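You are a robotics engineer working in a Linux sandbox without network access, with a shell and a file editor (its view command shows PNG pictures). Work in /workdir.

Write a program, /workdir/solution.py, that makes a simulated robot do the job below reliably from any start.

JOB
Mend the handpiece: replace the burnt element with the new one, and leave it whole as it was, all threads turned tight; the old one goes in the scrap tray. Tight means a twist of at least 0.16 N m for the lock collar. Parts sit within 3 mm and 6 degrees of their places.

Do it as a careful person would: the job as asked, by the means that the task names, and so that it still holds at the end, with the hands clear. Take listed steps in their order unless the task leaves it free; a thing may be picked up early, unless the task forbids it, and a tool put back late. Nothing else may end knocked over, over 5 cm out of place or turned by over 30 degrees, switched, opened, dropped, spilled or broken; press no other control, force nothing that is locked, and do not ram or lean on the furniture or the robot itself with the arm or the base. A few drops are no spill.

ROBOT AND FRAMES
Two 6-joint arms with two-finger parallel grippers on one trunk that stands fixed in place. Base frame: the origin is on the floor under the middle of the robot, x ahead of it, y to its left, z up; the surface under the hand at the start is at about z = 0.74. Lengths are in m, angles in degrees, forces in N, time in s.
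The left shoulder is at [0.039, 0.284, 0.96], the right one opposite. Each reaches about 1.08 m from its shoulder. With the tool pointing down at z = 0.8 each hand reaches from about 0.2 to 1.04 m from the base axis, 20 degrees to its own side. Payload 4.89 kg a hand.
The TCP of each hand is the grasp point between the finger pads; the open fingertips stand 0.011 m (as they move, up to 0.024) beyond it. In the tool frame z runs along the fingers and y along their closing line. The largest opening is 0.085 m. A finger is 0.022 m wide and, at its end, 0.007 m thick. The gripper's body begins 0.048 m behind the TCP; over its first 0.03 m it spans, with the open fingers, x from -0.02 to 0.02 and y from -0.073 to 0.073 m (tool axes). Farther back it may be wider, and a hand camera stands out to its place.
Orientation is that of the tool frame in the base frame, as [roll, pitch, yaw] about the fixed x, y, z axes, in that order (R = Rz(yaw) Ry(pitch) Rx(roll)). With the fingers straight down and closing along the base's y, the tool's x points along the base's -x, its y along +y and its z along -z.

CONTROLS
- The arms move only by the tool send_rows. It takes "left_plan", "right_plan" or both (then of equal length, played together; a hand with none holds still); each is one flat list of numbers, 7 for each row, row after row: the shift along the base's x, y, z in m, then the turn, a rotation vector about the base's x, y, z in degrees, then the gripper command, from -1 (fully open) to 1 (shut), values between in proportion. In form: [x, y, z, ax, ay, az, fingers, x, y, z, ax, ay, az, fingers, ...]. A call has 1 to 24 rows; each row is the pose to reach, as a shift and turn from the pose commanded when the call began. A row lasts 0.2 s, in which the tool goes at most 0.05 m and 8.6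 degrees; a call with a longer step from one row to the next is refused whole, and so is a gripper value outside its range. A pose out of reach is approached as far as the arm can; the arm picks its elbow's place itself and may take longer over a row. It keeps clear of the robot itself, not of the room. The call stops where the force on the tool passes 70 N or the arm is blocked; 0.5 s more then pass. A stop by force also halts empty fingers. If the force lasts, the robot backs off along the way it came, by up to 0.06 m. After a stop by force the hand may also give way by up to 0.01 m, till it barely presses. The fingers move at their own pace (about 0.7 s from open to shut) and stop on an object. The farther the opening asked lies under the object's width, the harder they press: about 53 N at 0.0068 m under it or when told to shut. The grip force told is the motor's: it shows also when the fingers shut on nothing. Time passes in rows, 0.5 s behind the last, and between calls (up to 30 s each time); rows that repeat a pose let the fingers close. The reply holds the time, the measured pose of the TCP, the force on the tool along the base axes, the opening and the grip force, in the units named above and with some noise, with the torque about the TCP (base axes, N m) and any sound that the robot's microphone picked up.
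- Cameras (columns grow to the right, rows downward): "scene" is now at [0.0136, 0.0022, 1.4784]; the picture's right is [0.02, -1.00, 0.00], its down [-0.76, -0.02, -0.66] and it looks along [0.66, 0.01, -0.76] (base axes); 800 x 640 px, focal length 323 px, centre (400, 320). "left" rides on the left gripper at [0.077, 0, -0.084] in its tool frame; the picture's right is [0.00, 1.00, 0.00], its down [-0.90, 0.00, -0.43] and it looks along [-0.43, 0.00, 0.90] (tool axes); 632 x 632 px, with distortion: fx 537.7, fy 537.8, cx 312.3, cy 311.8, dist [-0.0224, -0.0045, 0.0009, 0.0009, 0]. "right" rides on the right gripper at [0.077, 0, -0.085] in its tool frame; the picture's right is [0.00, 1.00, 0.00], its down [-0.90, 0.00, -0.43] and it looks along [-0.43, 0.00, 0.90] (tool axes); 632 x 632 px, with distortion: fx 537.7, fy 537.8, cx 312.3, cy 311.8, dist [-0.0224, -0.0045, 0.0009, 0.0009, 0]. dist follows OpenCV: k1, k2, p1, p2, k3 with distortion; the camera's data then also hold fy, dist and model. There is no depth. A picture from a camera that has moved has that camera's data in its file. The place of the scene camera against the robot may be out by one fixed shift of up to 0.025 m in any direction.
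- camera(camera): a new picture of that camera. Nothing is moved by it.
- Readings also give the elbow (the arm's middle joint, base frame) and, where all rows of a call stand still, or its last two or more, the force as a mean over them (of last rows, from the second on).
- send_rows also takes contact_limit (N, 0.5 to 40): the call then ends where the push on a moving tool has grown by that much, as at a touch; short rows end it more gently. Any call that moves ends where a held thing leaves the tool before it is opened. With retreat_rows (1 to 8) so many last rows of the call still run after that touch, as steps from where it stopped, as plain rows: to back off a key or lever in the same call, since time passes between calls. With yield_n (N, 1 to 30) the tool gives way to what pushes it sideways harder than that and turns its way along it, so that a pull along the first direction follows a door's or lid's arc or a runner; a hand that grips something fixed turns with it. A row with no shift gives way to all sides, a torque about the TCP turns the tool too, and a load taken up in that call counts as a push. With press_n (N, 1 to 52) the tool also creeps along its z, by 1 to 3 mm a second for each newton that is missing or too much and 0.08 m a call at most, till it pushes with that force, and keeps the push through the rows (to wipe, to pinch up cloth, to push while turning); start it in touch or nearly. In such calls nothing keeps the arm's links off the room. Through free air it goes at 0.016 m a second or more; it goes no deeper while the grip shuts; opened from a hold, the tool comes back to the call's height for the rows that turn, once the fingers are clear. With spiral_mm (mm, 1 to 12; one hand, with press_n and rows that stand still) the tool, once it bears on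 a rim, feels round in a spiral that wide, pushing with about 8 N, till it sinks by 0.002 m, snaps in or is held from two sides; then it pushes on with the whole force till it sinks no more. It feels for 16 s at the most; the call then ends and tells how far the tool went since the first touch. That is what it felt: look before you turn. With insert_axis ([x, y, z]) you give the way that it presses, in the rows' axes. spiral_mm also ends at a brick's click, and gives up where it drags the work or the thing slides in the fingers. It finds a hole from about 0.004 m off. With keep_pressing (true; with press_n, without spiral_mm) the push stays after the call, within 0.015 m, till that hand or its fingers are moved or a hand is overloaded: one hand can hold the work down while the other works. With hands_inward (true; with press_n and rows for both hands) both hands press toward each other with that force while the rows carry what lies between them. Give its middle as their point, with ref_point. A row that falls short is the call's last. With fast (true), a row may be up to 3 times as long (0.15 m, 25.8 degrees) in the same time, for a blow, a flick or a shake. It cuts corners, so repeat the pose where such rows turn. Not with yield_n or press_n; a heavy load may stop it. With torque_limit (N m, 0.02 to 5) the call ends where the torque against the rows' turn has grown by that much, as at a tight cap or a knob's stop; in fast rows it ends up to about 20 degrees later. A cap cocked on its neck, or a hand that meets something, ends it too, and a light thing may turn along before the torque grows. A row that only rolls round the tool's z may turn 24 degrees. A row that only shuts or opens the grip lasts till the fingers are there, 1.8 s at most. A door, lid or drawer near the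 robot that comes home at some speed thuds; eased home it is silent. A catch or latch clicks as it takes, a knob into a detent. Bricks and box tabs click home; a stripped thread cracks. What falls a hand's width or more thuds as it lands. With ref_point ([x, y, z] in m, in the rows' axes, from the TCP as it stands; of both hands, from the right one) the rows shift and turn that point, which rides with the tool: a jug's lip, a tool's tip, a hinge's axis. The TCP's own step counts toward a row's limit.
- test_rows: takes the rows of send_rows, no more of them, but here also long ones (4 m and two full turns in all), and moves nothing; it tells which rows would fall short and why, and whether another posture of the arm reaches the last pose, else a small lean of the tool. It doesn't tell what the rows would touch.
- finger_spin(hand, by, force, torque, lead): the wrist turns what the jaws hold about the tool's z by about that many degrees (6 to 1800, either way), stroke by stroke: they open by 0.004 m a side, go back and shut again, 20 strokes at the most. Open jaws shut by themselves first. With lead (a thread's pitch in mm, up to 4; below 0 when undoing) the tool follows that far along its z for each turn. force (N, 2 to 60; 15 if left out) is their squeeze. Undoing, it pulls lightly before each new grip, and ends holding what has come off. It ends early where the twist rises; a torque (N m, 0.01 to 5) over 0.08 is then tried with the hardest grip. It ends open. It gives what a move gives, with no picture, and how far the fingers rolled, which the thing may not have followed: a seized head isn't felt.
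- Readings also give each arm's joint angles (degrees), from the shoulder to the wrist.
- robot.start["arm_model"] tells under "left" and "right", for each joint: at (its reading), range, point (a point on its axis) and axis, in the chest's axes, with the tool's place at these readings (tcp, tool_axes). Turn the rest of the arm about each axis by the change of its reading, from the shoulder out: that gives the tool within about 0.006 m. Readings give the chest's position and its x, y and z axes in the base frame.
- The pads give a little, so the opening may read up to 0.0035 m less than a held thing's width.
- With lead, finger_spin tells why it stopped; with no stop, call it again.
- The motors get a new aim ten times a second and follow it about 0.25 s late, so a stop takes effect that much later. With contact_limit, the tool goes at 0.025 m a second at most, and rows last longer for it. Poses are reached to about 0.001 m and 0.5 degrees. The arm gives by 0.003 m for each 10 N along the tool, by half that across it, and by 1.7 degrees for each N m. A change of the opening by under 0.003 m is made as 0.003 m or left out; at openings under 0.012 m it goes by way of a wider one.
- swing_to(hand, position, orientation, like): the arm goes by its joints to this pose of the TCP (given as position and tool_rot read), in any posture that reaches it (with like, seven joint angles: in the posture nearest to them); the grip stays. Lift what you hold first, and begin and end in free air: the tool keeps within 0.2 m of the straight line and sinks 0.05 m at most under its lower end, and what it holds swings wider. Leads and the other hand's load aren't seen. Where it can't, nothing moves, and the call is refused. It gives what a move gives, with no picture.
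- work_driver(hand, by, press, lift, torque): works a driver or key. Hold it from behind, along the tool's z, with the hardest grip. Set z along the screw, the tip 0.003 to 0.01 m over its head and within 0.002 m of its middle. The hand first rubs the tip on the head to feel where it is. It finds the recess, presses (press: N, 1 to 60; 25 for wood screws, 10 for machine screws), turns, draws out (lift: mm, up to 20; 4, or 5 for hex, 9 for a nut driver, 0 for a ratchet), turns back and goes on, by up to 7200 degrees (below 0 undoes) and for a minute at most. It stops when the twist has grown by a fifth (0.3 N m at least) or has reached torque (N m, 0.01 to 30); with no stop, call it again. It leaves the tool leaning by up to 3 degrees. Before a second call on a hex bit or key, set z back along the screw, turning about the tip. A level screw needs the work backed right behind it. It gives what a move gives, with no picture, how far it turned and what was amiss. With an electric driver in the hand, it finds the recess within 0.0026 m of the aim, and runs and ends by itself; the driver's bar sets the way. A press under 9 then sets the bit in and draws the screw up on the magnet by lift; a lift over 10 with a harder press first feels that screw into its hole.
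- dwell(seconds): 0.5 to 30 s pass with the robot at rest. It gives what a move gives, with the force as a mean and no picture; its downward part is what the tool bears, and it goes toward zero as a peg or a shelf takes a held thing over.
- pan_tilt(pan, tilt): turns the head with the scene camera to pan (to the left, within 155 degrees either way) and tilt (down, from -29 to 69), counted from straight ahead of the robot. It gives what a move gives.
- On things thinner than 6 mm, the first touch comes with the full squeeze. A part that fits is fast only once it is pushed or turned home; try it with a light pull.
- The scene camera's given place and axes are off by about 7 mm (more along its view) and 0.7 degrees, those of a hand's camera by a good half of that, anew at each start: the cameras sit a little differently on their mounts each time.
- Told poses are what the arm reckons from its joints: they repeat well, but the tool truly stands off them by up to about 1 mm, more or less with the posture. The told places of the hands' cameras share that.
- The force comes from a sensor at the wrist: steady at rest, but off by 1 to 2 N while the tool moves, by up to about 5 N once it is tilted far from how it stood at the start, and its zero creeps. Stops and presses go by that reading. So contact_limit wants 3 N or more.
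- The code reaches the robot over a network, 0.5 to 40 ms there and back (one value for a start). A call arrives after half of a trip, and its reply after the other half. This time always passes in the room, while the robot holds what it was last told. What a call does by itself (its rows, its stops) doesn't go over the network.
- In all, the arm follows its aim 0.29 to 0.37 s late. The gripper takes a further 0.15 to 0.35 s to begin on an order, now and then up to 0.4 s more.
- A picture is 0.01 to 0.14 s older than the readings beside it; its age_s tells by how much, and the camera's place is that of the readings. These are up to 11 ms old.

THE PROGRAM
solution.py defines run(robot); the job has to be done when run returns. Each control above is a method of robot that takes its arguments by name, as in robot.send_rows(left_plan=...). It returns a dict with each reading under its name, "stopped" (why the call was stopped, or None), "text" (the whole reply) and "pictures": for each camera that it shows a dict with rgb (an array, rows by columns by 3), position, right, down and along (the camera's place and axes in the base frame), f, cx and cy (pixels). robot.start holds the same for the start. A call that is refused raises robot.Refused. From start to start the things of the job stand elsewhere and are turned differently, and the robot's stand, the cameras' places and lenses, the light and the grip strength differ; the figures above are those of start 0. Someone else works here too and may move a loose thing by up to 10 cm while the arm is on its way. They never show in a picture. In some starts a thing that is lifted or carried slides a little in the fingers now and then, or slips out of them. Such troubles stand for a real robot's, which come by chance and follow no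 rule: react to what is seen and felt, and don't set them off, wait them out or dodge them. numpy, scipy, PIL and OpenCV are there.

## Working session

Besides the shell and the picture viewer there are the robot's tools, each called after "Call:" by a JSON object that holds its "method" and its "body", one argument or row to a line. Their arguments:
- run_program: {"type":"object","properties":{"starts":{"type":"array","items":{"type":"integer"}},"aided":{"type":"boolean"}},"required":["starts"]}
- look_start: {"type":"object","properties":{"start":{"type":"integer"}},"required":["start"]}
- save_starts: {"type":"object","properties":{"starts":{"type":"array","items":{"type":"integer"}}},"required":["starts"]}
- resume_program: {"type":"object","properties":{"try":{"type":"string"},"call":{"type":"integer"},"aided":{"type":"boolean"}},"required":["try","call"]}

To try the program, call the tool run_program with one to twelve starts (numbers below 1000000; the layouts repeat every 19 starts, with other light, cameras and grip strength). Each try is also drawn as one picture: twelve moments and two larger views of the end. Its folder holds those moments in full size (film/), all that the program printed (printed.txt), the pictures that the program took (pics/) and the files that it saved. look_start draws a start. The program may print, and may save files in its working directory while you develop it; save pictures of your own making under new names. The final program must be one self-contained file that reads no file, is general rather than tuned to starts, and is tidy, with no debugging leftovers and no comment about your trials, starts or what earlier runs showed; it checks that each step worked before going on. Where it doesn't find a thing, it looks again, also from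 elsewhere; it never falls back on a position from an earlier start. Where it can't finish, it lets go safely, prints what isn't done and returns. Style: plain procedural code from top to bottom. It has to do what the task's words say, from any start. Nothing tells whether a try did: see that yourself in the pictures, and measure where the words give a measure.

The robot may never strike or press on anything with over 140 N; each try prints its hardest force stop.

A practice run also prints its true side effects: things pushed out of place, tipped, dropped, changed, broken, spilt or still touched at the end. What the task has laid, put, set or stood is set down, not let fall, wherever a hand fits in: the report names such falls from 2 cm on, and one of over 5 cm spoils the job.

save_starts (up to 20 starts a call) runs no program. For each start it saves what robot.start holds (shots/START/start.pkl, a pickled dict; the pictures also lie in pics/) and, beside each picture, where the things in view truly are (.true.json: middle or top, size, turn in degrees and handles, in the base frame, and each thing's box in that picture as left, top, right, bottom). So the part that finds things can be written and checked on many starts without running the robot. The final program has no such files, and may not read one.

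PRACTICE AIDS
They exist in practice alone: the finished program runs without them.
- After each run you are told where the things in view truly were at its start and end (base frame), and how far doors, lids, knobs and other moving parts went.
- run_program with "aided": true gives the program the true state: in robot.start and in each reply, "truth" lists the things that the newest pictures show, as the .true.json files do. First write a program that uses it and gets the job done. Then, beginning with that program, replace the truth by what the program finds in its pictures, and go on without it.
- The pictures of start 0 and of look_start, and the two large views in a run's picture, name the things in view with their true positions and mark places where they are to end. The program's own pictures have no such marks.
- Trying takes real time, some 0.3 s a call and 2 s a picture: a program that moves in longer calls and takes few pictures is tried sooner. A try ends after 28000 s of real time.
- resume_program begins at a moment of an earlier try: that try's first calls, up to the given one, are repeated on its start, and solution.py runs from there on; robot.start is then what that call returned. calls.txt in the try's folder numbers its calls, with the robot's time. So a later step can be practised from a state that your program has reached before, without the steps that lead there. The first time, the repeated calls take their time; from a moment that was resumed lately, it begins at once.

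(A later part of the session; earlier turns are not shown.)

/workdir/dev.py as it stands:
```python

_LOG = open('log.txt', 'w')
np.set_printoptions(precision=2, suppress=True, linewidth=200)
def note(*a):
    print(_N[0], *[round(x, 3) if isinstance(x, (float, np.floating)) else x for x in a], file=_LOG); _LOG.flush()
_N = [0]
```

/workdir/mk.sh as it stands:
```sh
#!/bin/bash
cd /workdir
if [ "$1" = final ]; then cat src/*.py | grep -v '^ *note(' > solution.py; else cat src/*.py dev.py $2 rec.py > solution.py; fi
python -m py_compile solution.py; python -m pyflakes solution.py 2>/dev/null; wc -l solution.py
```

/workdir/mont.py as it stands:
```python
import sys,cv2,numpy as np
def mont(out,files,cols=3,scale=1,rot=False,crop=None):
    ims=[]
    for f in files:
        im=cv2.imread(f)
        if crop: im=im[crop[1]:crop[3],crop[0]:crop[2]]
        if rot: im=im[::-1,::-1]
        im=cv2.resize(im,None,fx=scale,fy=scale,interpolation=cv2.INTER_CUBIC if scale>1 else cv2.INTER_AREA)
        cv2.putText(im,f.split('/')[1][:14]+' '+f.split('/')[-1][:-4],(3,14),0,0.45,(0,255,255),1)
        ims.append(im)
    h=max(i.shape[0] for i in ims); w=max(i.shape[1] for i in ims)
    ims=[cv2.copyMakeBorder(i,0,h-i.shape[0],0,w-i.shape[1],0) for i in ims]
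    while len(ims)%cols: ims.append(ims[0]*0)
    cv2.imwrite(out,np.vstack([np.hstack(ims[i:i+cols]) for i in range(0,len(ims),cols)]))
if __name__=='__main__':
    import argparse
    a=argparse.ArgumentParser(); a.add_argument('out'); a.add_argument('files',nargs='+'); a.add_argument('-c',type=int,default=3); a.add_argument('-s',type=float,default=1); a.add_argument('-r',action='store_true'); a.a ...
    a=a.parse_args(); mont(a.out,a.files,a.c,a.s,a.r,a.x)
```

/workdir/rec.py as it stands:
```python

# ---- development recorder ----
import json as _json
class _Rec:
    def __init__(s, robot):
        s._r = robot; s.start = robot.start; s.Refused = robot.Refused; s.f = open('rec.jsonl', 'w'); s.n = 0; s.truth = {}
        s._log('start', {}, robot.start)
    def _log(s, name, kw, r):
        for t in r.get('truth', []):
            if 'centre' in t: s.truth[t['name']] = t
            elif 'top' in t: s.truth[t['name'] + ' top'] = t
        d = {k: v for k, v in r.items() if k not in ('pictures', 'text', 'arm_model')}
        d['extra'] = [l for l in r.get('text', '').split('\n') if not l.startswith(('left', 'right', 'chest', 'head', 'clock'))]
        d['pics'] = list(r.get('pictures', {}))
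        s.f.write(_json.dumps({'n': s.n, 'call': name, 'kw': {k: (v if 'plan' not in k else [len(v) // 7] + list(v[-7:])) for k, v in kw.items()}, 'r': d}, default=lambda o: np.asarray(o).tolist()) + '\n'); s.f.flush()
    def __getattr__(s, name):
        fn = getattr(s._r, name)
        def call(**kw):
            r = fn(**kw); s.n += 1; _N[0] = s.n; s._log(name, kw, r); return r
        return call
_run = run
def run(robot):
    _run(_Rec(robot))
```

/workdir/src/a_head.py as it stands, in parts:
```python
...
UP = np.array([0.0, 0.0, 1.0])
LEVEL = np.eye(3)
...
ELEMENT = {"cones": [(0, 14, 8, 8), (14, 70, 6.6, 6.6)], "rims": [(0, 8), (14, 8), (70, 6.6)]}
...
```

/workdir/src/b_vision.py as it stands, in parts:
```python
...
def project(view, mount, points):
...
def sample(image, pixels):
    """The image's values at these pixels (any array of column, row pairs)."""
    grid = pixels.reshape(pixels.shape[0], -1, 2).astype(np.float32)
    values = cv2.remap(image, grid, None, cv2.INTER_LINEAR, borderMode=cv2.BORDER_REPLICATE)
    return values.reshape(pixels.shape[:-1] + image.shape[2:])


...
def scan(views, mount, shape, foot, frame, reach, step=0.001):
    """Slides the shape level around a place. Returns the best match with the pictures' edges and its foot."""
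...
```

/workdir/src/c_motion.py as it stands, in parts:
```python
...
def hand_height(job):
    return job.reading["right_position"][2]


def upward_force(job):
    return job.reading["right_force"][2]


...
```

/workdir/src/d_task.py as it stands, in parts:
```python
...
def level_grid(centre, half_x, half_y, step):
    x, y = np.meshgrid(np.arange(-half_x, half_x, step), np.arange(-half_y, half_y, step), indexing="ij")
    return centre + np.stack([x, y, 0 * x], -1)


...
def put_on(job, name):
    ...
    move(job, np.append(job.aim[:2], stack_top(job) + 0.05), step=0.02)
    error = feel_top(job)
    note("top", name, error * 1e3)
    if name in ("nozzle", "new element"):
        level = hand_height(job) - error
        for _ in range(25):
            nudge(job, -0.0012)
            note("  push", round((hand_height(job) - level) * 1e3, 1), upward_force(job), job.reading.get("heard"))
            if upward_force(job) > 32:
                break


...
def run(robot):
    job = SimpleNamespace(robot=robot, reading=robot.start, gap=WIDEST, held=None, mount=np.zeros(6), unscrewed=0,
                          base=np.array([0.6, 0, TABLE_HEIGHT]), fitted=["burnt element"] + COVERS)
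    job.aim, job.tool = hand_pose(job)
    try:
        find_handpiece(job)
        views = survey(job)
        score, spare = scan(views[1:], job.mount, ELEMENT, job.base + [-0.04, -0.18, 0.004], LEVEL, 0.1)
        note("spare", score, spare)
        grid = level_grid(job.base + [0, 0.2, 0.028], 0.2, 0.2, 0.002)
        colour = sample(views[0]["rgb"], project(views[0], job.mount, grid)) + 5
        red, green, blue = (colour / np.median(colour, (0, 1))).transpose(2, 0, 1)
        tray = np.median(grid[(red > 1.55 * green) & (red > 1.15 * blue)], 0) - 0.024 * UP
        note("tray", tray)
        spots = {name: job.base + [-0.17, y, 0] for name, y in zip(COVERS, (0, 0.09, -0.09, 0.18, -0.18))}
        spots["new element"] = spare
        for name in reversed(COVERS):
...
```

```bash
cd /workdir && cat runs/016_start9/log.txt; grep -E "spare|look|mount|felt" runs/016_start10/log.txt; python ev.py '016*'; ls runs/016_start10/pics | grep png | head -20 | tr '\n' ' '
```

```text
5 scan 0.336 [ 0.56 -0.01  0.74]
15 mount [-2.86 -0.75  5.19  7.39  9.05 -9.45] [558.36 -15.07 740.99] 0.753
21 felt -0.785
28 spare 0.524 [ 0.5  -0.18  0.74]
28 tray [0.58 0.2  0.74]
31 stack 6 [ 0.2   0.11 -0.01] 0.822
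38 grip nozzle 0.027 39.0 [-0.1, -0.3, 0.8]
47 pulled 18.3
49 hold nozzle [-0.12 -0.31  0.74] 0.898
53 hold nozzle [-0.38 -0.19  0.59] 0.843
54 set nozzle True -0.4
60 stack 5 [0.19 0.02 0.02] 0.791
65 palm -0.1
76 grip collar 0.041 44.8 [0.1, -0.7, 1.0]
79 stroke 0.0 -8.1
92 grip collar 0.041 44.8 [-1.1, 0.8, 0.3]
95 stroke 0.1 -8.8
106 grip collar 0.041 44.5 [0.3, -0.2, 0.7]
109 stroke 0.0 -8.4
122 grip collar 0.041 44.6 [0.3, 2.8, 0.3]
125 stroke 2.7 -0.6
127 hold collar [ 0.4  0.1 -0.3] 0.598
132 hold collar [-0.31 -0.14  0.97] 0.628
133 set collar True 0.65
139 stack 4 [ 0.28  0.15 -0.03] 0.8
150 grip barrel 0.023 26.7 [0.1, -0.6, 0.4]
157 pulled 1.2
159 hold barrel [-1.28 -0.16  1.04] 0.909
163 hold barrel [-0.98  0.34  1.01] 0.847
164 set barrel True -0.096
170 stack 3 [-0.   -0.09 -0.01] 0.83
177 grip ring 0.019 17.1 [0.1, 0.2, -0.2]
183 pulled 0.2
185 hold ring [-0.52 -0.2   1.1 ] 0.778
189 hold ring [-0.65 -0.13  0.87] 0.76
190 set ring True 0.1
196 stack 2 [-0.1  0.2 -0. ] 0.769
207 grip sleeve 0.019 17.1 [-0.5, -0.1, -0.2]
214 pulled 0.2
216 hold sleeve [ 0.62  0.04 -0.8 ] 0.417
220 hold sleeve [-0.54  0.03  1.23] 0.694
221 set sleeve True -0.1
227 stack 1 [-0.06 -0.02  0.01] 0.654
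231 grip burnt element 0.013 34.0 [0.4, 2.1, 3.9]
237 pulled 0.8
241 hold burnt element [-0.58  0.07  1.52] 0.634
242 set burnt element True 5.165
249 stack 0 [-0.09  0.07 -0.02] 0.697
255 look new element 0.534 0.589 [-0.78 -1.42 -0.47]
266 grip new element 0.013 33.8 [-0.6, 0.7, 0.2]
268 hold new element [-0.56  0.19  0.21] 0.683
272 hold new element [-1.55 -0.03  2.18] 0.701
282 lowered new element True [-0.03  0.37  0.73] [-0.5, -0.2, 0.7]
289 top new element 1.1
290   push 1.1 2.6 None
291   push 1.1 4.5 None
292   push 1.0 6.7 None
293   push 1.1 10.8 None
294   push 1.0 13.1 None
295   push 0.7 15.2 None
296   push 0.0 15.9 snap
297   push 0.0 17.4 None
298   push 0.0 21.8 None
299   push 0.0 24.3 None
300   push 0.0 26.2 None
301   push 0.0 28.1 None
302   push -0.1 30.3 None
303   push -0.1 32.2 None
307 stack 1 [0.23 0.06 0.01] 0.719
313 look sleeve 0.583 0.724 [-0.23 -0.42 -0.39]
324 grip sleeve 0.019 16.5 [-0.1, -0.2, 0.2]
326 hold sleeve [ 0.1  -0.22 -0.37] 0.477
330 hold sleeve [ 0.51 -0.09 -0.59] 0.587
341 lowered sleeve True [ 0.08  0.27 -0.39] [-0.3, -0.2, 0.6]
348 top sleeve 0.2
352 stack 2 [0.07 0.1  0.01] 0.77
358 look ring 0.688 0.804 [ 0.69  0.19 -0.29]
367 grip ring 0.019 17.2 [0.0, 0.4, 0.1]
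369 hold ring [-0.58 -0.09  1.04] 0.783
373 hold ring [-0.73  0.06  1.23] 0.736
383 lowered ring True [0.54 0.27 8.51] [-0.4, 0.0, 0.4]
384 spiral [ 0.34 -0.53 -0.39] [179.6, 0.2, -179.7]
391 top ring -0.1
395 stack 3 [-0.03  0.24  0.01] 0.728
401 look barrel 0.684 0.875 [ 1.13 -0.22 -0.66]
412 grip barrel 0.023 26.7 [-0.1, 0.2, 0.0]
414 hold barrel [-0.46 -0.15  0.33] 0.621
418 hold barrel [-0.49  0.02  0.41] 0.626
429 lowered barrel True [ 0.33 -0.23 -0.66] [0.1, 0.8, 0.4]
436 top barrel -0.1
440 stack 4 [ 0.29  0.08 -0.06] 0.826
446 look collar 0.656 0.701 [0.46 0.1  0.26]
457 grip collar 0.041 45.1 [0.2, 0.3, 0.1]
459 hold collar [0.08 0.07 1.  ] 0.649
463 hold collar [-0.06 -0.25  0.6 ] 0.626
471 lowered collar True [-0.13  0.07  7.57] [0.0, 0.7, 0.1]
477 palm 0.0
488 grip collar 0.042 44.8 [0.4, 3.1, 0.3]
502 grip collar 0.042 44.8 [-0.4, -0.8, 0.3]
512 grip collar 0.042 44.6 [-0.3, 0.6, 0.7]
522 grip collar 0.042 44.7 [0.0, 0.7, 0.6]
535 grip collar 0.042 44.3 [0.1, 0.5, 0.6]
545 tight 1063.83 4 0.01 0.29
552 top collar -0.1
556 stack 5 [-0.19  0.16 -0.04] 0.799
562 look nozzle 0.596 0.82 [-0.18 -0.43 -0.26]
573 grip nozzle 0.027 41.3 [-0.3, 1.0, 0.0]
575 hold nozzle [-0.52 -0.22  0.52] 0.856
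579 hold nozzle [-0.75 -0.25  0.57] 0.931
585 lowered nozzle True [-0.19 -0.23  8.63] [-0.1, 0.3, 0.9]
592 top nozzle 7.7
593   push 7.8 2.8 None
594   push 7.7 4.7 None
595   push 7.3 6.0 None
596   push 6.2 7.7 None
597   push 6.0 8.8 None
598   push 5.4 10.7 None
599   push 4.9 13.1 None
600   push 4.5 14.4 None
601   push 4.5 14.6 None
602   push 4.0 16.7 None
603   push 3.8 18.2 None
604   push 3.4 20.5 None
605   push 0.3 17.1 snap
606   push 0.0 18.8 None
607   push 0.0 21.4 None
608   push -0.1 23.3 None
609   push -0.1 26.0 None
610   push -0.1 27.8 None
611   push -0.2 29.7 None
612   push -0.2 33.8 None
616 stack 6 [ 0.2   0.19 -0.  ] 0.755
15 mount [-3.33 -3.02 -3.92  8.28  3.29 -3.27] [ 576.7  -147.72  740.86] 0.702
21 felt -0.756
28 spare 0.432 [ 0.49 -0.27  0.74]
262 look new element 0.234 0.26 [ 5.03 -7.58 -0.09]
runs/016_start10
  50-51 t77 steel barrel: world [ 0.577 -0.148  0.903]->[ 0.576 -0.147  0.902] tilt 0->0 []
  245-246 t381 burnt element: in hand [19.  -0.3 26.2]->[18.1  0.4 26.6] tilt 1->91 []
  249-250 t389 burnt element: world [0.612 0.011 0.759]->[0.609 0.008 0.752] tilt 91->91 []
runs/016_start9
  238-239 t374 burnt element: in hand [19.7  0.4 26.4]->[19.1 -0.3 26.7] tilt 0->90 []
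  241-242 t379 scrap tray: world [0.583 0.201 0.754]->[0.581 0.202 0.754] tilt 0->0 ['contact_limit']
  242-243 t381 burnt element: world [0.576 0.197 0.761]->[0.58  0.206 0.751] tilt 90->91 []
  604-605 t941 air nozzle: world [ 0.559 -0.015  0.952]->[ 0.558 -0.015  0.948] tilt 2->1 []
000_left.png 000_right.png 000_scene.png 003_scene.png 005_right.png 007_right.png 010_right.png 012_right.png 015_right.png 017_right.png 030_right.png 032_right.png 035_right.png 038_right.png 065_right.png 070_right.png 079_right.png 157_right.png 163_right.png 171_right.png 
```

```bash
cd /workdir && python mont.py v/a.png runs/016_start10/pics/{030,032,035}_right.png $(ls runs/016_start10/pics/*_right.png | tail -3) -r -c 3 -s 0.85
```

```text
(no output)
```

View /workdir/v/a.png

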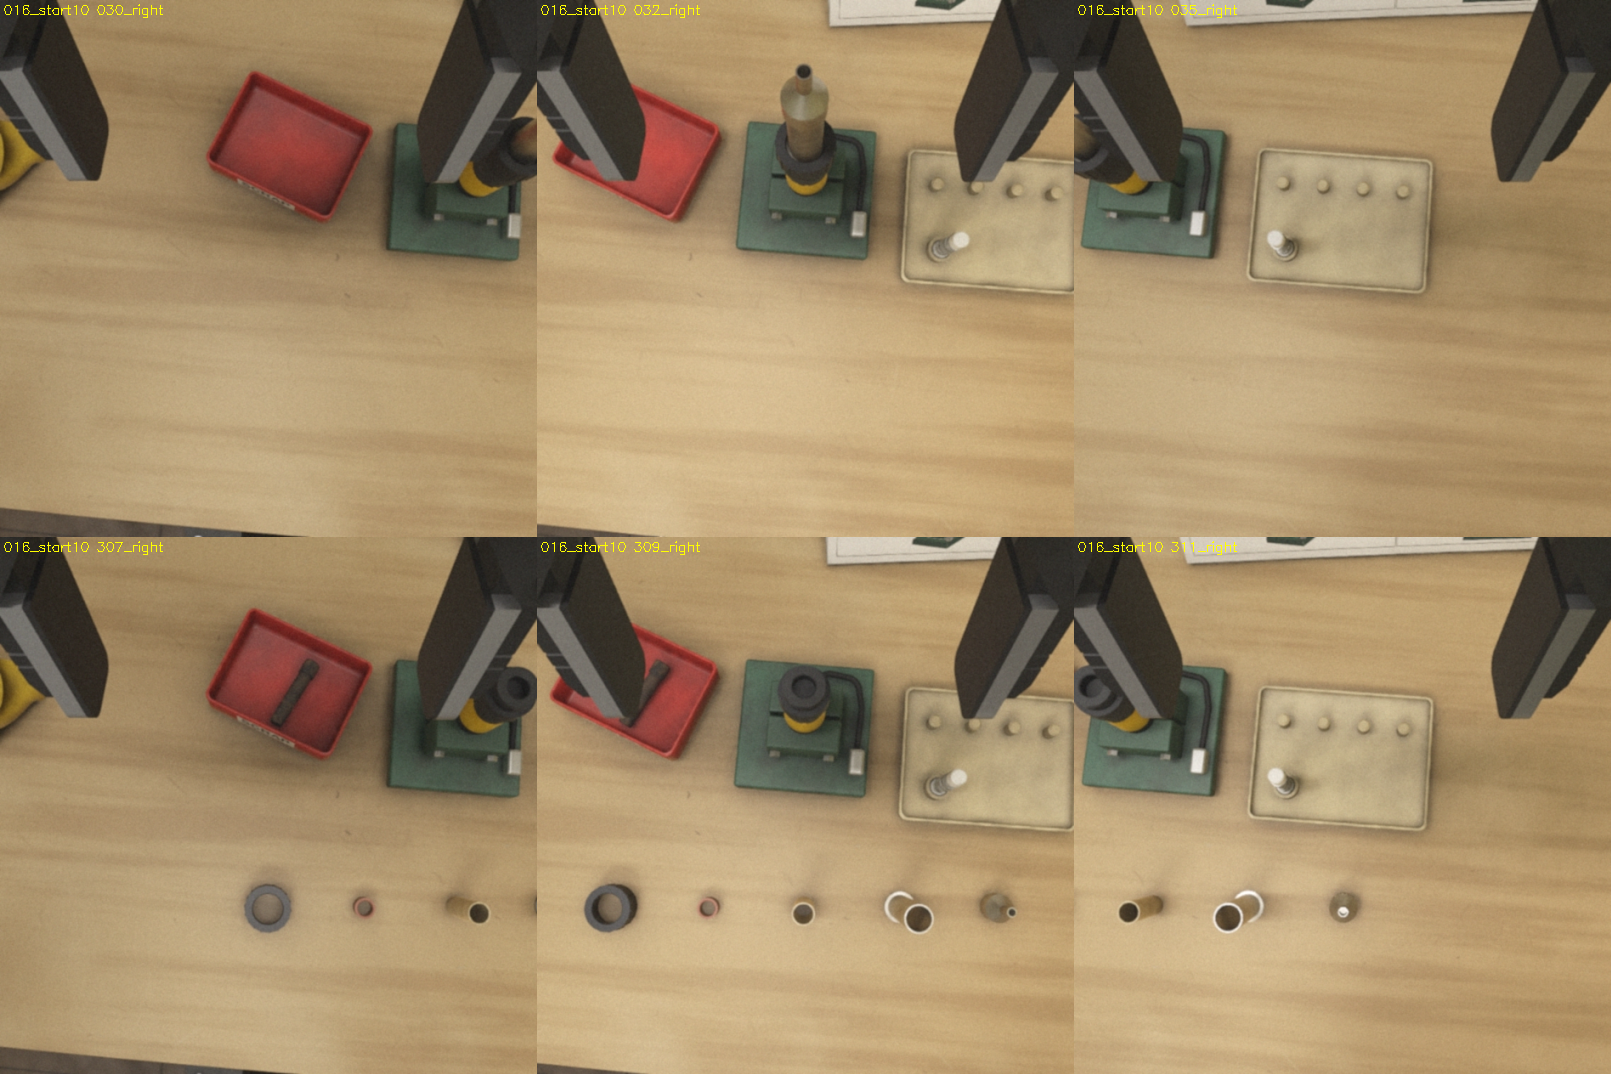

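```bash
cd /workdir && python - <<'E'
s=open('src/d_task.py').read()
s=s.replace('''        score, spare = scan(views[1:], job.mount, ELEMENT, job.base + [-0.04, -0.18, 0.004], LEVEL, 0.1)
''','''        grid = level_grid(job.base + [-0.04, -0.18, 0.074], 0.12, 0.12, 0.002)
        white = 9
        for view in views[1:]:
            colour = sample(view["rgb"], project(view, job.mount, grid)) + 5
            white = np.minimum(white, (colour / np.median(colour, (0, 1)))[..., 2])
        white = cv2.blur(white, (5, 5))
        score, spare = white.max(), grid[np.unravel_index(white.argmax(), white.shape)] - 0.07 * UP
''')
s=s.replace('''if upward_force(job) > 32:''','''if upward_force(job) > 42 or hand_height(job) - level < 0.0003:''')
open('src/d_task.py','w').write(s)
E
./mk.sh dev
```

```text
838 solution.py
```

Call:
{"method": "run_program", "body": {
  "starts": [3,10,11,12,13,14,15,16,17,18,19,20],
  "aided": true
}}

```text
start 3: the program ran to its end; ended at 981 s after 629 calls; force stops 0; side effects: none; picture: runs/017_start3/film.png
truly, at the start (base frame, m): steel barrel middle [0.582, -0.091, 0.902], turned -84.0 degrees; new element middle [0.567, -0.248, 0.779], turned -114.0 degrees; lock collar middle [0.582, -0.091, 0.865], turned -84.0 degrees; air nozzle middle [0.582, -0.091, 0.948], turned -84.0 degrees; scrap tray top [0.57, 0.11, 0.744], turned -86.0 degrees; scrap tray middle [0.57, 0.11, 0.754], turned -86.0 degrees; clamped handle middle [0.582, -0.091, 0.802], turned -84.0 degrees; spares tray middle [0.576, -0.307, 0.75], turned -114.0 degrees
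truly, at the end (base frame, m): steel barrel middle [0.582, -0.092, 0.902], turned -73.0 degrees; lock collar middle [0.582, -0.091, 0.865], turned -134.0 degrees; air nozzle middle [0.582, -0.092, 0.948], turned -77.0 degrees; burnt element middle [0.557, 0.103, 0.752], turned 65.0 degrees; scrap tray top [0.565, 0.108, 0.744], turned -85.0 degrees; spares tray middle [0.576, -0.307, 0.75], turned -114.0 degrees; clamped handle middle [0.582, -0.091, 0.802], turned -84.0 degrees; grey barrel plug middle [0.583, -0.562, 0.745], turned 96.0 degrees
done

start 10: the program ran to its end; ended at 957 s after 627 calls; force stops 0; side effects: none; picture: runs/017_start10/film.png
truly, at the start (base frame, m): steel barrel middle [0.576, -0.147, 0.902], turned -95.0 degrees; new element middle [0.52, -0.273, 0.779], turned -94.0 degrees; lock collar middle [0.576, -0.147, 0.865], turned -95.0 degrees; air nozzle middle [0.576, -0.147, 0.948], turned -95.0 degrees; scrap tray top [0.616, 0.013, 0.744], turned -116.0 degrees; scrap tray middle [0.616, 0.013, 0.754], turned -116.0 degrees
truly, at the end (base frame, m): steel barrel middle [0.576, -0.148, 0.902], turned -102.0 degrees; lock collar middle [0.576, -0.147, 0.865], turned -149.0 degrees; air nozzle middle [0.576, -0.148, 0.948], turned -103.0 degrees; burnt element middle [0.612, 0.013, 0.752], turned -127.0 degrees; scrap tray top [0.616, 0.013, 0.744], turned -116.0 degrees; spares tray middle [0.548, -0.325, 0.75], turned -94.0 degrees; clamped handle middle [0.576, -0.147, 0.802], turned -95.0 degrees; handpiece leaflet middle [0.853, -0.375, 0.873], turned -87.0 degrees; grey barrel plug middle [0.489, -0.61, 0.745], turned 85.0 degrees; red banana plug middle [0.484, -0.63, 0.745],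 turned 85.0 degrees
done

start 11: the program ran to its end; ended at 970 s after 609 calls; force stops 0; side effects: none; picture: runs/017_start11/film.png
truly, at the start (base frame, m): steel barrel middle [0.537, -0.101, 0.902], turned -92.0 degrees; new element middle [0.5, -0.227, 0.779], turned -86.0 degrees; lock collar middle [0.537, -0.101, 0.865], turned -92.0 degrees; air nozzle middle [0.537, -0.101, 0.948], turned -92.0 degrees; scrap tray top [0.518, 0.102, 0.744], turned -106.0 degrees; clamped handle middle [0.537, -0.101, 0.802], turned -92.0 degrees; spares tray middle [0.535, -0.275, 0.75], turned -86.0 degrees; scrap tray middle [0.518, 0.102, 0.754], turned -106.0 degrees
truly, at the end (base frame, m): steel barrel middle [0.537, -0.101, 0.902], turned -92.0 degrees; lock collar middle [0.537, -0.101, 0.865], turned -137.0 degrees; air nozzle middle [0.538, -0.1, 0.948], turned -92.0 degrees; burnt element middle [0.507, 0.098, 0.752], turned 68.0 degrees; scrap tray top [0.515, 0.102, 0.744], turned -106.0 degrees; spares tray middle [0.535, -0.275, 0.75], turned -86.0 degrees; clamped handle middle [0.537, -0.101, 0.802], turned -92.0 degrees; handpiece leaflet middle [0.824, -0.289, 0.873], turned -98.0 degrees; grey barrel plug middle [0.474, -0.568, 0.745], turned 88.0 degrees; red banana plug middle [0.469, -0.588, 0.745], turned 88.0 degrees
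done

start 12: the program ran to its end; ended at 932 s after 615 calls; force stops 0; side effects: none; picture: runs/017_start12/film.png
truly, at the start (base frame, m): steel barrel middle [0.555, -0.097, 0.902], turned -94.0 degrees; new element middle [0.507, -0.274, 0.779], turned -64.0 degrees; lock collar middle [0.555, -0.097, 0.865], turned -94.0 degrees; air nozzle middle [0.555, -0.097, 0.948], turned -94.0 degrees; scrap tray top [0.556, 0.105, 0.744], turned -112.0 degrees; spares tray middle [0.557, -0.305, 0.75], turned -64.0 degrees; clamped handle middle [0.555, -0.097, 0.802], turned -94.0 degrees; scrap tray middle [0.556, 0.105, 0.754], turned -112.0 degrees
truly, at the end (base frame, m): steel barrel middle [0.556, -0.095, 0.902], turned -94.0 degrees; lock collar middle [0.555, -0.097, 0.865], turned -131.0 degrees; air nozzle middle [0.556, -0.095, 0.948], turned -95.0 degrees; burnt element middle [0.55, 0.103, 0.752], turned 63.0 degrees; scrap tray top [0.555, 0.105, 0.744], turned -113.0 degrees; spares tray middle [0.557, -0.305, 0.75], turned -64.0 degrees; clamped handle middle [0.555, -0.097, 0.802], turned -94.0 degrees; grey barrel plug middle [0.475, -0.561, 0.745], turned 86.0 degrees; red banana plug middle [0.47, -0.58, 0.745], turned 86.0 degrees
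done

start 13: the program ran to its end; ended at 960 s after 606 calls; force stops 0; side effects: none; picture: runs/017_start13/film.png
truly, at the start (base frame, m): steel barrel middle [0.614, -0.027, 0.902], turned -85.0 degrees; new element middle [0.579, -0.18, 0.779], turned -84.0 degrees; lock collar middle [0.614, -0.027, 0.865], turned -85.0 degrees; air nozzle middle [0.614, -0.027, 0.948], turned -85.0 degrees; scrap tray top [0.604, 0.145, 0.744], turned -75.0 degrees; scrap tray middle [0.604, 0.145, 0.754], turned -75.0 degrees
truly, at the end (base frame, m): steel barrel middle [0.614, -0.027, 0.902], turned -84.0 degrees; lock collar middle [0.614, -0.027, 0.865], turned -126.0 degrees; air nozzle middle [0.614, -0.027, 0.948], turned -84.0 degrees; burnt element middle [0.59, 0.137, 0.752], turned -122.0 degrees; scrap tray top [0.597, 0.142, 0.744], turned -73.0 degrees; spares tray middle [0.616, -0.226, 0.75], turned -84.0 degrees; clamped handle middle [0.614, -0.027, 0.802], turned -85.0 degrees; handpiece leaflet middle [0.916, -0.197, 0.873], turned -87.0 degrees; grey barrel plug middle [0.609, -0.498, 0.745], turned 95.0 degrees
done

start 14: the program ran to its end; ended at 955 s after 612 calls; force stops 0; side effects: none; picture: runs/017_start14/film.png
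truly, at the start (base frame, m): steel barrel middle [0.57, -0.052, 0.902], turned -95.0 degrees; new element middle [0.513, -0.207, 0.779], turned -92.0 degrees; lock collar middle [0.57, -0.052, 0.865], turned -95.0 degrees; air nozzle middle [0.57, -0.052, 0.948], turned -95.0 degrees; scrap tray top [0.57, 0.147, 0.744], turned -99.0 degrees; spares tray middle [0.543, -0.258, 0.75], turned -92.0 degrees; scrap tray middle [0.57, 0.147, 0.754], turned -99.0 degrees; clamped handle middle [0.57, -0.052, 0.802], turned -95.0 degrees
truly, at the end (base frame, m): steel barrel middle [0.57, -0.053, 0.902], turned -103.0 degrees; lock collar middle [0.57, -0.052, 0.865], turned -139.0 degrees; air nozzle middle [0.571, -0.053, 0.948], turned -96.0 degrees; burnt element middle [0.559, 0.14, 0.752], turned 121.0 degrees; scrap tray top [0.567, 0.146, 0.744], turned -99.0 degrees; spares tray middle [0.543, -0.258, 0.75], turned -92.0 degrees; clamped handle middle [0.57, -0.052, 0.802], turned -95.0 degrees; grey barrel plug middle [0.478, -0.513, 0.745], turned 85.0 degrees; handpiece leaflet middle [0.872, -0.254, 0.873], turned -93.0 degrees; red banana plug middle [0.473, -0.533, 0.745], turned 85.0 degrees
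done

start 15: the program ran to its end; ended at 922 s after 616 calls; force stops 0; side effects: none; picture: runs/017_start15/film.png
truly, at the start (base frame, m): steel barrel middle [0.552, -0.099, 0.902], turned -92.0 degrees; new element middle [0.47, -0.291, 0.779], turned -71.0 degrees; lock collar middle [0.552, -0.099, 0.865], turned -92.0 degrees; air nozzle middle [0.552, -0.099, 0.948], turned -92.0 degrees; scrap tray top [0.541, 0.068, 0.744], turned -119.0 degrees; scrap tray middle [0.541, 0.068, 0.754], turned -119.0 degrees
truly, at the end (base frame, m): steel barrel middle [0.553, -0.099, 0.902], turned -93.0 degrees; lock collar middle [0.552, -0.1, 0.865], turned -137.0 degrees; air nozzle middle [0.553, -0.098, 0.948], turned -93.0 degrees; burnt element middle [0.534, 0.065, 0.752], turned -135.0 degrees; scrap tray top [0.541, 0.068, 0.744], turned -119.0 degrees; spares tray middle [0.517, -0.328, 0.75], turned -71.0 degrees; clamped handle middle [0.552, -0.1, 0.802], turned -92.0 degrees; handpiece leaflet middle [0.837, -0.272, 0.873], turned -77.0 degrees; grey barrel plug middle [0.484, -0.565, 0.745], turned 88.0 degrees; red banana plug middle [0.48, -0.585, 0.745], turned 88.0 degrees
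done

start 16: the program ran to its end; ended at 946 s after 609 calls; force stops 0; side effects: none; picture: runs/017_start16/film.png
truly, at the start (base frame, m): steel barrel middle [0.572, -0.112, 0.902], turned -97.0 degrees; new element middle [0.525, -0.266, 0.779], turned -82.0 degrees; lock collar middle [0.572, -0.112, 0.865], turned -97.0 degrees; air nozzle middle [0.572, -0.112, 0.948], turned -97.0 degrees; scrap tray top [0.62, 0.082, 0.744], turned -80.0 degrees; spares tray middle [0.564, -0.311, 0.75], turned -82.0 degrees; scrap tray middle [0.62, 0.082, 0.754], turned -80.0 degrees; clamped handle middle [0.572, -0.112, 0.802], turned -97.0 degrees; screen cloth middle [0.635, 0.385, 0.761], its own corners [[0.738, 0.381, 0.746], [0.702, 0.404, 0.741], [0.559, 0.462, 0.741], [0.638, 0.28, 0.747]], 24% lying open
truly, at the end (base frame, m): steel barrel middle [0.572, -0.111, 0.902], turned -97.0 degrees; lock collar middle [0.572, -0.112, 0.865], turned -142.0 degrees; air nozzle middle [0.572, -0.111, 0.948], turned -104.0 degrees; burnt element middle [0.606, 0.074, 0.752], turned -123.0 degrees; scrap tray top [0.612, 0.079, 0.744], turned -78.0 degrees; spares tray middle [0.564, -0.311, 0.75], turned -82.0 degrees; clamped handle middle [0.572, -0.112, 0.802], turned -97.0 degrees; grey barrel plug middle [0.469, -0.571, 0.745], turned 83.0 degrees; red banana plug middle [0.463, -0.59, 0.745], turned 83.0 degrees
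done

start 17: the program ran to its end; ended at 575 s after 371 calls; force stops 0; side effects: none; picture: runs/017_start17/film.png
truly, at the start (base frame, m): steel barrel middle [0.606, 0.008, 0.902], turned -87.0 degrees; new element middle [0.559, -0.144, 0.779], turned -88.0 degrees; lock collar middle [0.606, 0.008, 0.865], turned -87.0 degrees; air nozzle middle [0.606, 0.008, 0.948], turned -87.0 degrees; scrap tray top [0.598, 0.182, 0.744], turned -83.0 degrees; scrap tray middle [0.598, 0.182, 0.754], turned -83.0 degrees; spares tray middle [0.593, -0.193, 0.75], turned -88.0 degrees; screen cloth middle [0.586, 0.508, 0.761], its own corners [[0.688, 0.521, 0.746], [0.648, 0.538, 0.741], [0.497, 0.571, 0.741], [0.605, 0.405, 0.747]], 24% lying open
truly, at the end (base frame, m): mica sleeve middle [0.605, 0.008, 0.889], turned -86.0 degrees; guide ring middle [0.388, 0.032, 0.746], turned -92.0 degrees; steel barrel middle [0.435, -0.082, 0.778], turned -87.0 degrees; new element middle [0.606, 0.008, 0.889], turned -81.0 degrees; lock collar middle [0.436, 0.188, 0.749], turned -133.0 degrees; air nozzle middle [0.436, -0.171, 0.76], turned -87.0 degrees; burnt element middle [0.584, 0.171, 0.752], turned -122.0 degrees; scrap tray top [0.593, 0.18, 0.744], turned -82.0 degrees; spares tray middle [0.593, -0.193, 0.75], turned -88.0 degrees; clamped handle middle [0.606, 0.008, 0.802], turned -87.0 degrees; grey barrel plug middle [0.581, -0.462, 0.745], turned 93.0 degrees; handpiece leaflet middle [0.917, -0.181, 0.873], turned -78.0 degrees
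Not done: the fingers missed the ring 563.2

start 18: the program ran to its end; ended at 967 s after 611 calls; force stops 0; side effects: none; picture: runs/017_start18/film.png
truly, at the start (base frame, m): steel barrel middle [0.62, -0.067, 0.902], turned -92.0 degrees; new element middle [0.594, -0.213, 0.779], turned -71.0 degrees; lock collar middle [0.62, -0.067, 0.865], turned -92.0 degrees; air nozzle middle [0.62, -0.067, 0.948], turned -92.0 degrees; scrap tray top [0.623, 0.133, 0.744], turned -109.0 degrees; clamped handle middle [0.62, -0.067, 0.802], turned -92.0 degrees; scrap tray middle [0.623, 0.133, 0.754], turned -109.0 degrees; spares tray middle [0.64, -0.25, 0.75], turned -71.0 degrees
truly, at the end (base frame, m): steel barrel middle [0.62, -0.068, 0.902], turned -92.0 degrees; lock collar middle [0.62, -0.067, 0.865], turned -135.0 degrees; air nozzle middle [0.62, -0.068, 0.948], turned -94.0 degrees; burnt element middle [0.611, 0.122, 0.752], turned -123.0 degrees; scrap tray top [0.621, 0.134, 0.744], turned -109.0 degrees; spares tray middle [0.64, -0.25, 0.75], turned -71.0 degrees; clamped handle middle [0.62, -0.067, 0.802], turned -93.0 degrees; grey barrel plug middle [0.55, -0.533, 0.745], turned 88.0 degrees; handpiece leaflet middle [0.916, -0.265, 0.873], turned -90.0 degrees; red banana plug middle [0.546, -0.552, 0.745], turned 88.0 degrees
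done

start 19: the program ran to its end; ended at 954 s after 599 calls; force stops 0; side effects: none; picture: runs/017_start19/film.png
truly, at the start (base frame, m): steel barrel middle [0.588, -0.088, 0.902], turned -94.0 degrees; new element middle [0.546, -0.228, 0.779], turned -92.0 degrees; lock collar middle [0.588, -0.088, 0.865], turned -94.0 degrees; air nozzle middle [0.588, -0.088, 0.948], turned -94.0 degrees; scrap tray top [0.578, 0.107, 0.744], turned -91.0 degrees; scrap tray middle [0.578, 0.107, 0.754], turned -91.0 degrees; clamped handle middle [0.588, -0.088, 0.802], turned -94.0 degrees
truly, at the end (base frame, m): steel barrel middle [0.588, -0.088, 0.902], turned -94.0 degrees; lock collar middle [0.588, -0.088, 0.865], turned -134.0 degrees; air nozzle middle [0.588, -0.088, 0.948], turned -105.0 degrees; burnt element middle [0.562, 0.1, 0.752], turned -122.0 degrees; scrap tray top [0.571, 0.106, 0.744], turned -89.0 degrees; spares tray middle [0.576, -0.279, 0.75], turned -92.0 degrees; clamped handle middle [0.588, -0.088, 0.802], turned -94.0 degrees; handpiece leaflet middle [0.871, -0.305, 0.873], turned -97.0 degrees; grey barrel plug middle [0.508, -0.552, 0.745], turned 86.0 degrees; red banana plug middle [0.503, -0.572, 0.745], turned 86.0 degrees
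done

start 20: the program ran to its end; ended at 975 s after 618 calls; force stops 0; side effects: none; picture: runs/017_start20/film.png
truly, at the start (base frame, m): steel barrel middle [0.552, -0.119, 0.902], turned -91.0 degrees; new element middle [0.515, -0.264, 0.779], turned -110.0 degrees; lock collar middle [0.552, -0.119, 0.865], turned -91.0 degrees; air nozzle middle [0.552, -0.119, 0.948], turned -91.0 degrees; scrap tray top [0.538, 0.086, 0.744], turned -118.0 degrees
truly, at the end (base frame, m): steel barrel middle [0.554, -0.119, 0.902], turned -91.0 degrees; lock collar middle [0.552, -0.119, 0.865], turned -130.0 degrees; air nozzle middle [0.554, -0.119, 0.949], turned -105.0 degrees; burnt element middle [0.537, 0.087, 0.751], turned 62.0 degrees; scrap tray top [0.538, 0.086, 0.744], turned -118.0 degrees; spares tray middle [0.528, -0.322, 0.75], turned -110.0 degrees; clamped handle middle [0.552, -0.119, 0.802], turned -91.0 degrees; grey barrel plug middle [0.496, -0.586, 0.745], turned 89.0 degrees; handpiece leaflet middle [0.845, -0.344, 0.873], turned -102.0 degrees; red banana plug middle [0.492, -0.606, 0.745], turned 89.0 degrees
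done
```

```bash
cd /workdir; python ev.py '017*' | grep -v -E "burnt|scrap" ; grep -h -E "spiral" runs/017*/log.txt | wc -l; for k in "pulled" "tight" "top nozzle" "lowered ring" "lowered sleeve" "lowered barrel" "lowered new" "lowered nozzle" "spare" "felt" "scan"; do echo "$k: $(grep -h "$k" runs/017*/log.txt | sed -E "s/^[0-9]+ $k//; s/True//; s/\] .*//; s/ +/ /g" | tr '\n' '|')"; done | cut -c1-700; tail -n 4 runs/017_start17/log.txt
```

```text
runs/017_start10
  476-477 t728 lock collar: world [ 0.577 -0.147  0.874]->[ 0.576 -0.148  0.873] tilt 0->0 []
  615-616 t946 air nozzle: world [ 0.576 -0.148  0.952]->[ 0.576 -0.148  0.95 ] tilt 1->1 []
  616-617 t948 air nozzle: world [ 0.576 -0.148  0.95 ]->[ 0.576 -0.148  0.948] tilt 1->1 []
runs/017_start11
  287-288 t456 new element: in hand [-0.  -0.7 25.3]->[-0.9  0.1 25.6] tilt 0->2 ['press_n', 'spiral_mm']
  288-289 t458 new element: world [ 0.538 -0.1    0.89 ]->[ 0.537 -0.101  0.89 ] tilt 2->0 []
  335-336 t534 mica sleeve: in hand [-0.7 -0.3 19.8]->[-0.5 -0.5 19.8] tilt 0->2 ['press_n', 'spiral_mm']
  336-337 t536 mica sleeve: world [ 0.538 -0.102  0.889]->[ 0.537 -0.101  0.889] tilt 2->0 []
  598-599 t960 air nozzle: world [ 0.538 -0.1    0.952]->[ 0.538 -0.1    0.948] tilt 1->1 []
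runs/017_start12
  297-298 t450 new element: world [ 0.556 -0.096  0.89 ]->[ 0.555 -0.097  0.889] tilt 1->0 []
  417-418 t620 guide ring: world [ 0.555 -0.096  0.92 ]->[ 0.555 -0.096  0.923] tilt 0->1 ['press_n', 'spiral_mm']
  418-419 t626 guide ring: world [ 0.555 -0.096  0.923]->[ 0.555 -0.097  0.92 ] tilt 1->1 ['contact_limit']
  583-584 t893 steel barrel: world [ 0.554 -0.096  0.902]->[ 0.556 -0.095  0.902] tilt 0->1 ['press_n', 'spiral_mm']
  603-604 t921 air nozzle: world [ 0.556 -0.095  0.952]->[ 0.556 -0.095  0.948] tilt 3->2 []
runs/017_start13
  583-584 t935 air nozzle: world [ 0.614 -0.026  0.956]->[ 0.614 -0.027  0.954] tilt 1->1 []
  595-596 t950 air nozzle: world [ 0.615 -0.026  0.952]->[ 0.614 -0.027  0.948] tilt 2->1 []
runs/017_start14
  406-407 t621 steel barrel: in hand [ 0.7  0.8 28.5]->[ 0.   0.2 30.1] tilt 0->0 []
  580-581 t915 guide ring: world [ 0.57  -0.052  0.92 ]->[ 0.57  -0.053  0.92 ] tilt 0->2 ['press_n', 'spiral_mm']
  580-581 t915 steel barrel: world [ 0.57  -0.052  0.902]->[ 0.57  -0.054  0.902] tilt 0->2 ['press_n', 'spiral_mm']
  581-582 t918 guide ring: world [ 0.57  -0.053  0.92 ]->[ 0.57  -0.052  0.92 ] tilt 2->0 []
  581-582 t918 steel barrel: world [ 0.57  -0.054  0.902]->[ 0.57  -0.053  0.902] tilt 2->0 []
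  581-582 t918 air nozzle: world [ 0.57  -0.055  0.954]->[ 0.57  -0.053  0.954] tilt 1->1 []
  600-601 t944 air nozzle: world [ 0.571 -0.053  0.952]->[ 0.571 -0.053  0.948] tilt 2->2 []
runs/017_start15
  50-51 t74 steel barrel: world [ 0.553 -0.1    0.903]->[ 0.552 -0.099  0.902] tilt 0->0 []
  291-292 t444 new element: world [ 0.553 -0.1    0.89 ]->[ 0.552 -0.099  0.889] tilt 1->0 []
  595-596 t901 air nozzle: world [ 0.553 -0.099  0.956]->[ 0.553 -0.099  0.954] tilt 1->1 []
  603-604 t911 air nozzle: world [ 0.553 -0.099  0.952]->[ 0.553 -0.099  0.95 ] tilt 1->1 []
  604-605 t912 air nozzle: world [ 0.553 -0.099  0.95 ]->[ 0.553 -0.098  0.948] tilt 1->1 []
runs/017_start16
  332-333 t520 mica sleeve: in hand [-0.6 -0.4 21.2]->[-0.7 -0.4 19.4] tilt 0->0 ['press_n', 'spiral_mm']
  568-569 t896 air nozzle: in hand [-1.6  0.1  4. ]->[-1.   0.3  2.4] tilt 0->1 []
  586-587 t921 air nozzle: world [ 0.572 -0.111  0.957]->[ 0.573 -0.112  0.956] tilt 1->1 []
  588-589 t923 air nozzle: world [ 0.573 -0.111  0.956]->[ 0.572 -0.111  0.954] tilt 2->1 []
  598-599 t936 air nozzle: world [ 0.573 -0.111  0.952]->[ 0.572 -0.111  0.948] tilt 2->1 []
runs/017_start17
  125-126 t204 lock collar: in hand [ 1.   0.6 20.7]->[ 0.2 -0.8 21.3] tilt 0->0 []
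  352-353 t551 guide ring: world [0.436 0.099 0.746]->[0.388 0.032 0.746] tilt 0->0 []
runs/017_start18
  599-600 t955 air nozzle: world [ 0.621 -0.068  0.953]->[ 0.621 -0.068  0.95 ] tilt 2->2 []
  600-601 t957 air nozzle: world [ 0.621 -0.068  0.95 ]->[ 0.62  -0.068  0.948] tilt 2->1 []
runs/017_start19
  558-559 t902 air nozzle: in hand [ 1.2 -0.   4.9]->[0.8 0.  1.1] tilt 0->0 []
  578-579 t931 air nozzle: world [ 0.588 -0.088  0.956]->[ 0.588 -0.088  0.954] tilt 2->2 []
  587-588 t943 air nozzle: world [ 0.588 -0.088  0.952]->[ 0.588 -0.088  0.948] tilt 3->2 []
runs/017_start20
  55-56 t85 air nozzle: in hand [-1.1 -0.1  5.4]->[-1.1 -0.2  1.8] tilt 0->0 []
  58-59 t91 air nozzle: world [ 0.382 -0.299  0.763]->[ 0.384 -0.3    0.76 ] tilt 0->0 []
  131-132 t211 lock collar: in hand [ 0.1 -0.6 20.7]->[-0.4 -0.5 25.7] tilt 0->0 []
  344-345 t541 mica sleeve: in hand [-0.  -0.6 20.7]->[ 0.1 -0.1 20.1] tilt 0->2 ['press_n', 'spiral_mm']
  345-346 t544 mica sleeve: world [ 0.553 -0.12   0.889]->[ 0.552 -0.119  0.889] tilt 2->0 []
  606-607 t964 air nozzle: world [ 0.554 -0.119  0.952]->[ 0.554 -0.119  0.949] tilt 3->3 []
runs/017_start3
  167-168 t259 steel barrel: in hand [ 0.4  0.4 27.5]->[-0.2 -0.1 29.6] tilt 0->1 []
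  305-306 t462 new element: world [ 0.583 -0.09   0.89 ]->[ 0.582 -0.091  0.889] tilt 0->0 []
  415-416 t621 steel barrel: in hand [-1.   0.3 27.4]->[-2.   0.2 29.2] tilt 0->0 []
  429-430 t665 guide ring: in hand [-1.6 -0.5 11.6]->[-1.8  0.8 10.2] tilt 1->0 ['press_n', 'spiral_mm']
  596-597 t941 guide ring: world [ 0.582 -0.091  0.92 ]->[ 0.581 -0.094  0.92 ] tilt 0->2 ['press_n', 'spiral_mm']
  596-597 t941 steel barrel: world [ 0.582 -0.092  0.902]->[ 0.581 -0.094  0.902] tilt 0->2 ['press_n', 'spiral_mm']
  596-597 t941 new element: world [ 0.582 -0.091  0.89 ]->[ 0.581 -0.092  0.89 ] tilt 0->2 ['press_n', 'spiral_mm']
  597-598 t943 guide ring: world [ 0.581 -0.094  0.92 ]->[ 0.582 -0.092  0.92 ] tilt 2->0 []
21
pulled:  18.3| 1.1| 0.7| 0.4| 0.2| 16.7| 1.3| 1.1| 0.8| 0.6| 23.0| 0.6| 0.7| 0.9| 3.9| 23.9| 1.0| 1.0| 1.1| 1.6| 21.9| 1.6| 0| 1.0| 1.7| 19.4| 0.2| 1.3| 0.7| 4.1| 21.3| 0.8| 0.4| 0.2| 4.6| 17.8| 0.9| 0.6| 0.7| 1.7| 25.0| 0.7| 0.9| 0.1| 1.3| 18.8| 1.6| 1.2| 1.5| 1.1| 19.4| 0.9| 0.4| 0.3| 4.4| 21.5| 1.2| 0.6| 1.1| 1.2|
tight:  1076.23 7 0.03 0.86| 1066.901 5 0.0 0.67| 1063.45 3 0.01 0.29| 1063.06 3 0.0 0.28| 1065.39 5 0.01 0.77| 1063.59 6 -0.02 0.58| 1063.22 6 0.01 0.77| 1058.73 6 0.01 0.3| 1065.73 3 -0.01 0.29| 1063.88 3 -0.01 0.28| 1062.54 5 -0.02 0.29|
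top nozzle:  8.3| 5.1| 5.4| 9.9| 5.5| 8.9| 9.5| 5.6| 9.0| 5.8| 5.7|
lowered ring:  [-0.23 -0.2 -0.18| [ 0.28 -0.01 -0.1 | [0.4 0.22 0.52| [-0.08 -0.23 -0.29| [ 0.29 0.17 -0.13| [ 0.5 0.06 -0.13| [0.27 0.04 6.76| [-0.46 0.05 -0.05| [-0.22 -0.48 8.9 | [-0.03 0.54 0.48| [-0.23 0.65 0.29|
lowered sleeve:  [ 0.32 0.1 -0.17| [ 0.14 -0.01 3.51| [ 0.16 0.12 -0. | [0.59 0.37 3.31| False [ 0.3 0.37 -2.73| [0.22 0.16 3.67| [ 0.4 -0.26 3.61| [-0.3 0.49 3.85| [0.23 0.05 0.06| [-0.03 0.12 -0.2 | [0.22 0.14 3.98| [-0.07 -0.05 -0.12|
lowered barrel:  [ 0.6 -0.4 59.11| [0.28 0.29 0.01| [ 0.77 -0.58 59.46| [0.87 1.12 0.26| [ 0.19 0.27 -0.14| [-0.01 0.07 1.64| [ 0.61 0.56 -0.54| [0.38 0.24 0.14| [-0.1 0.05 -0.18| [-0.11 0.22 -0.43| [-0.27 0.34 47.43| [-0.28 0.15 2.15| [-0.28 2.05 2.25| [-0.38 3.15 2.25|
lowered new:  element [0.3 0.3 0.89| element [ 0.44 -0.61 7.42| element [-0.16 0.02 0.85| element [-0.26 -0.13 0.44| element [ 0.27 -0.23 1.4 | element [0.37 0.06 0.93| element [0.36 0.04 1.26| element [-0.22 -0.11 0.66| element [-0.19 -0.55 1.02| element [ 0.09 -0.18 1.02| element [-0.4 0.04 0.89| element [-0.4 0.05 1.05|
lowered nozzle:  [-0.99 0.2 8.58| [0.32 0.49 9.34| [-0.43 0.32 9.85| [0.01 0.37 8.83| [-0.27 -0.63 9.01| [0.74 0.46 8.77| [0.43 0.24 6.51| [-0.53 -0.05 9.47| [-0.45 0.02 5.74| [-0.54 0.04 12.1 | [ 0.06 -0.05 9.22|
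spare:  1.697 [ 0.52 -0.27 0.74]| 1.713 [ 0.5 -0.23 0.74]| 1.648 [ 0.51 -0.27 0.74]| 1.685 [ 0.58 -0.18 0.74]| 1.717 [ 0.51 -0.21 0.74]| 1.852 [ 0.47 -0.29 0.74]| 1.66 [ 0.52 -0.26 0.74]| 1.692 [ 0.56 -0.14 0.74]| 1.663 [ 0.59 -0.21 0.74]| 1.658 [ 0.54 -0.23 0.74]| 1.763 [ 0.51 -0.26 0.74]| 1.575 [ 0.56 -0.25 0.74]|
felt:  0.332| -0.089| -0.742| -1.083| 0.726| 0.045| 0.579| -0.537| -0.419| 0.568| -0.254| -0.239|
scan:  0.446 [ 0.58 -0.15 0.74]| 0.372 [ 0.54 -0.1 0.74]| 0.449 [ 0.55 -0.1 0.74]| 0.374 [ 0.62 -0.02 0.74]| 0.423 [ 0.58 -0.05 0.74]| 0.349 [ 0.55 -0.1 0.74]| 0.49 [ 0.58 -0.12 0.74]| 0.473 [0.61 0.01 0.74]| 0.465 [ 0.62 -0.07 0.74]| 0.335 [ 0.59 -0.09 0.74]| 0.321 [ 0.55 -0.13 0.74]| 0.341 [ 0.58 -0.09 0.74]|
342 top sleeve -0.3
346 stack 2 [ 0.19 -0.29 -0.  ] 0.57
352 look ring 0.685 0.801 [ 0.04  0.91 -0.56]
363 grip ring 0.015 0.1 [-0.2, 0.2, 0.1]
```

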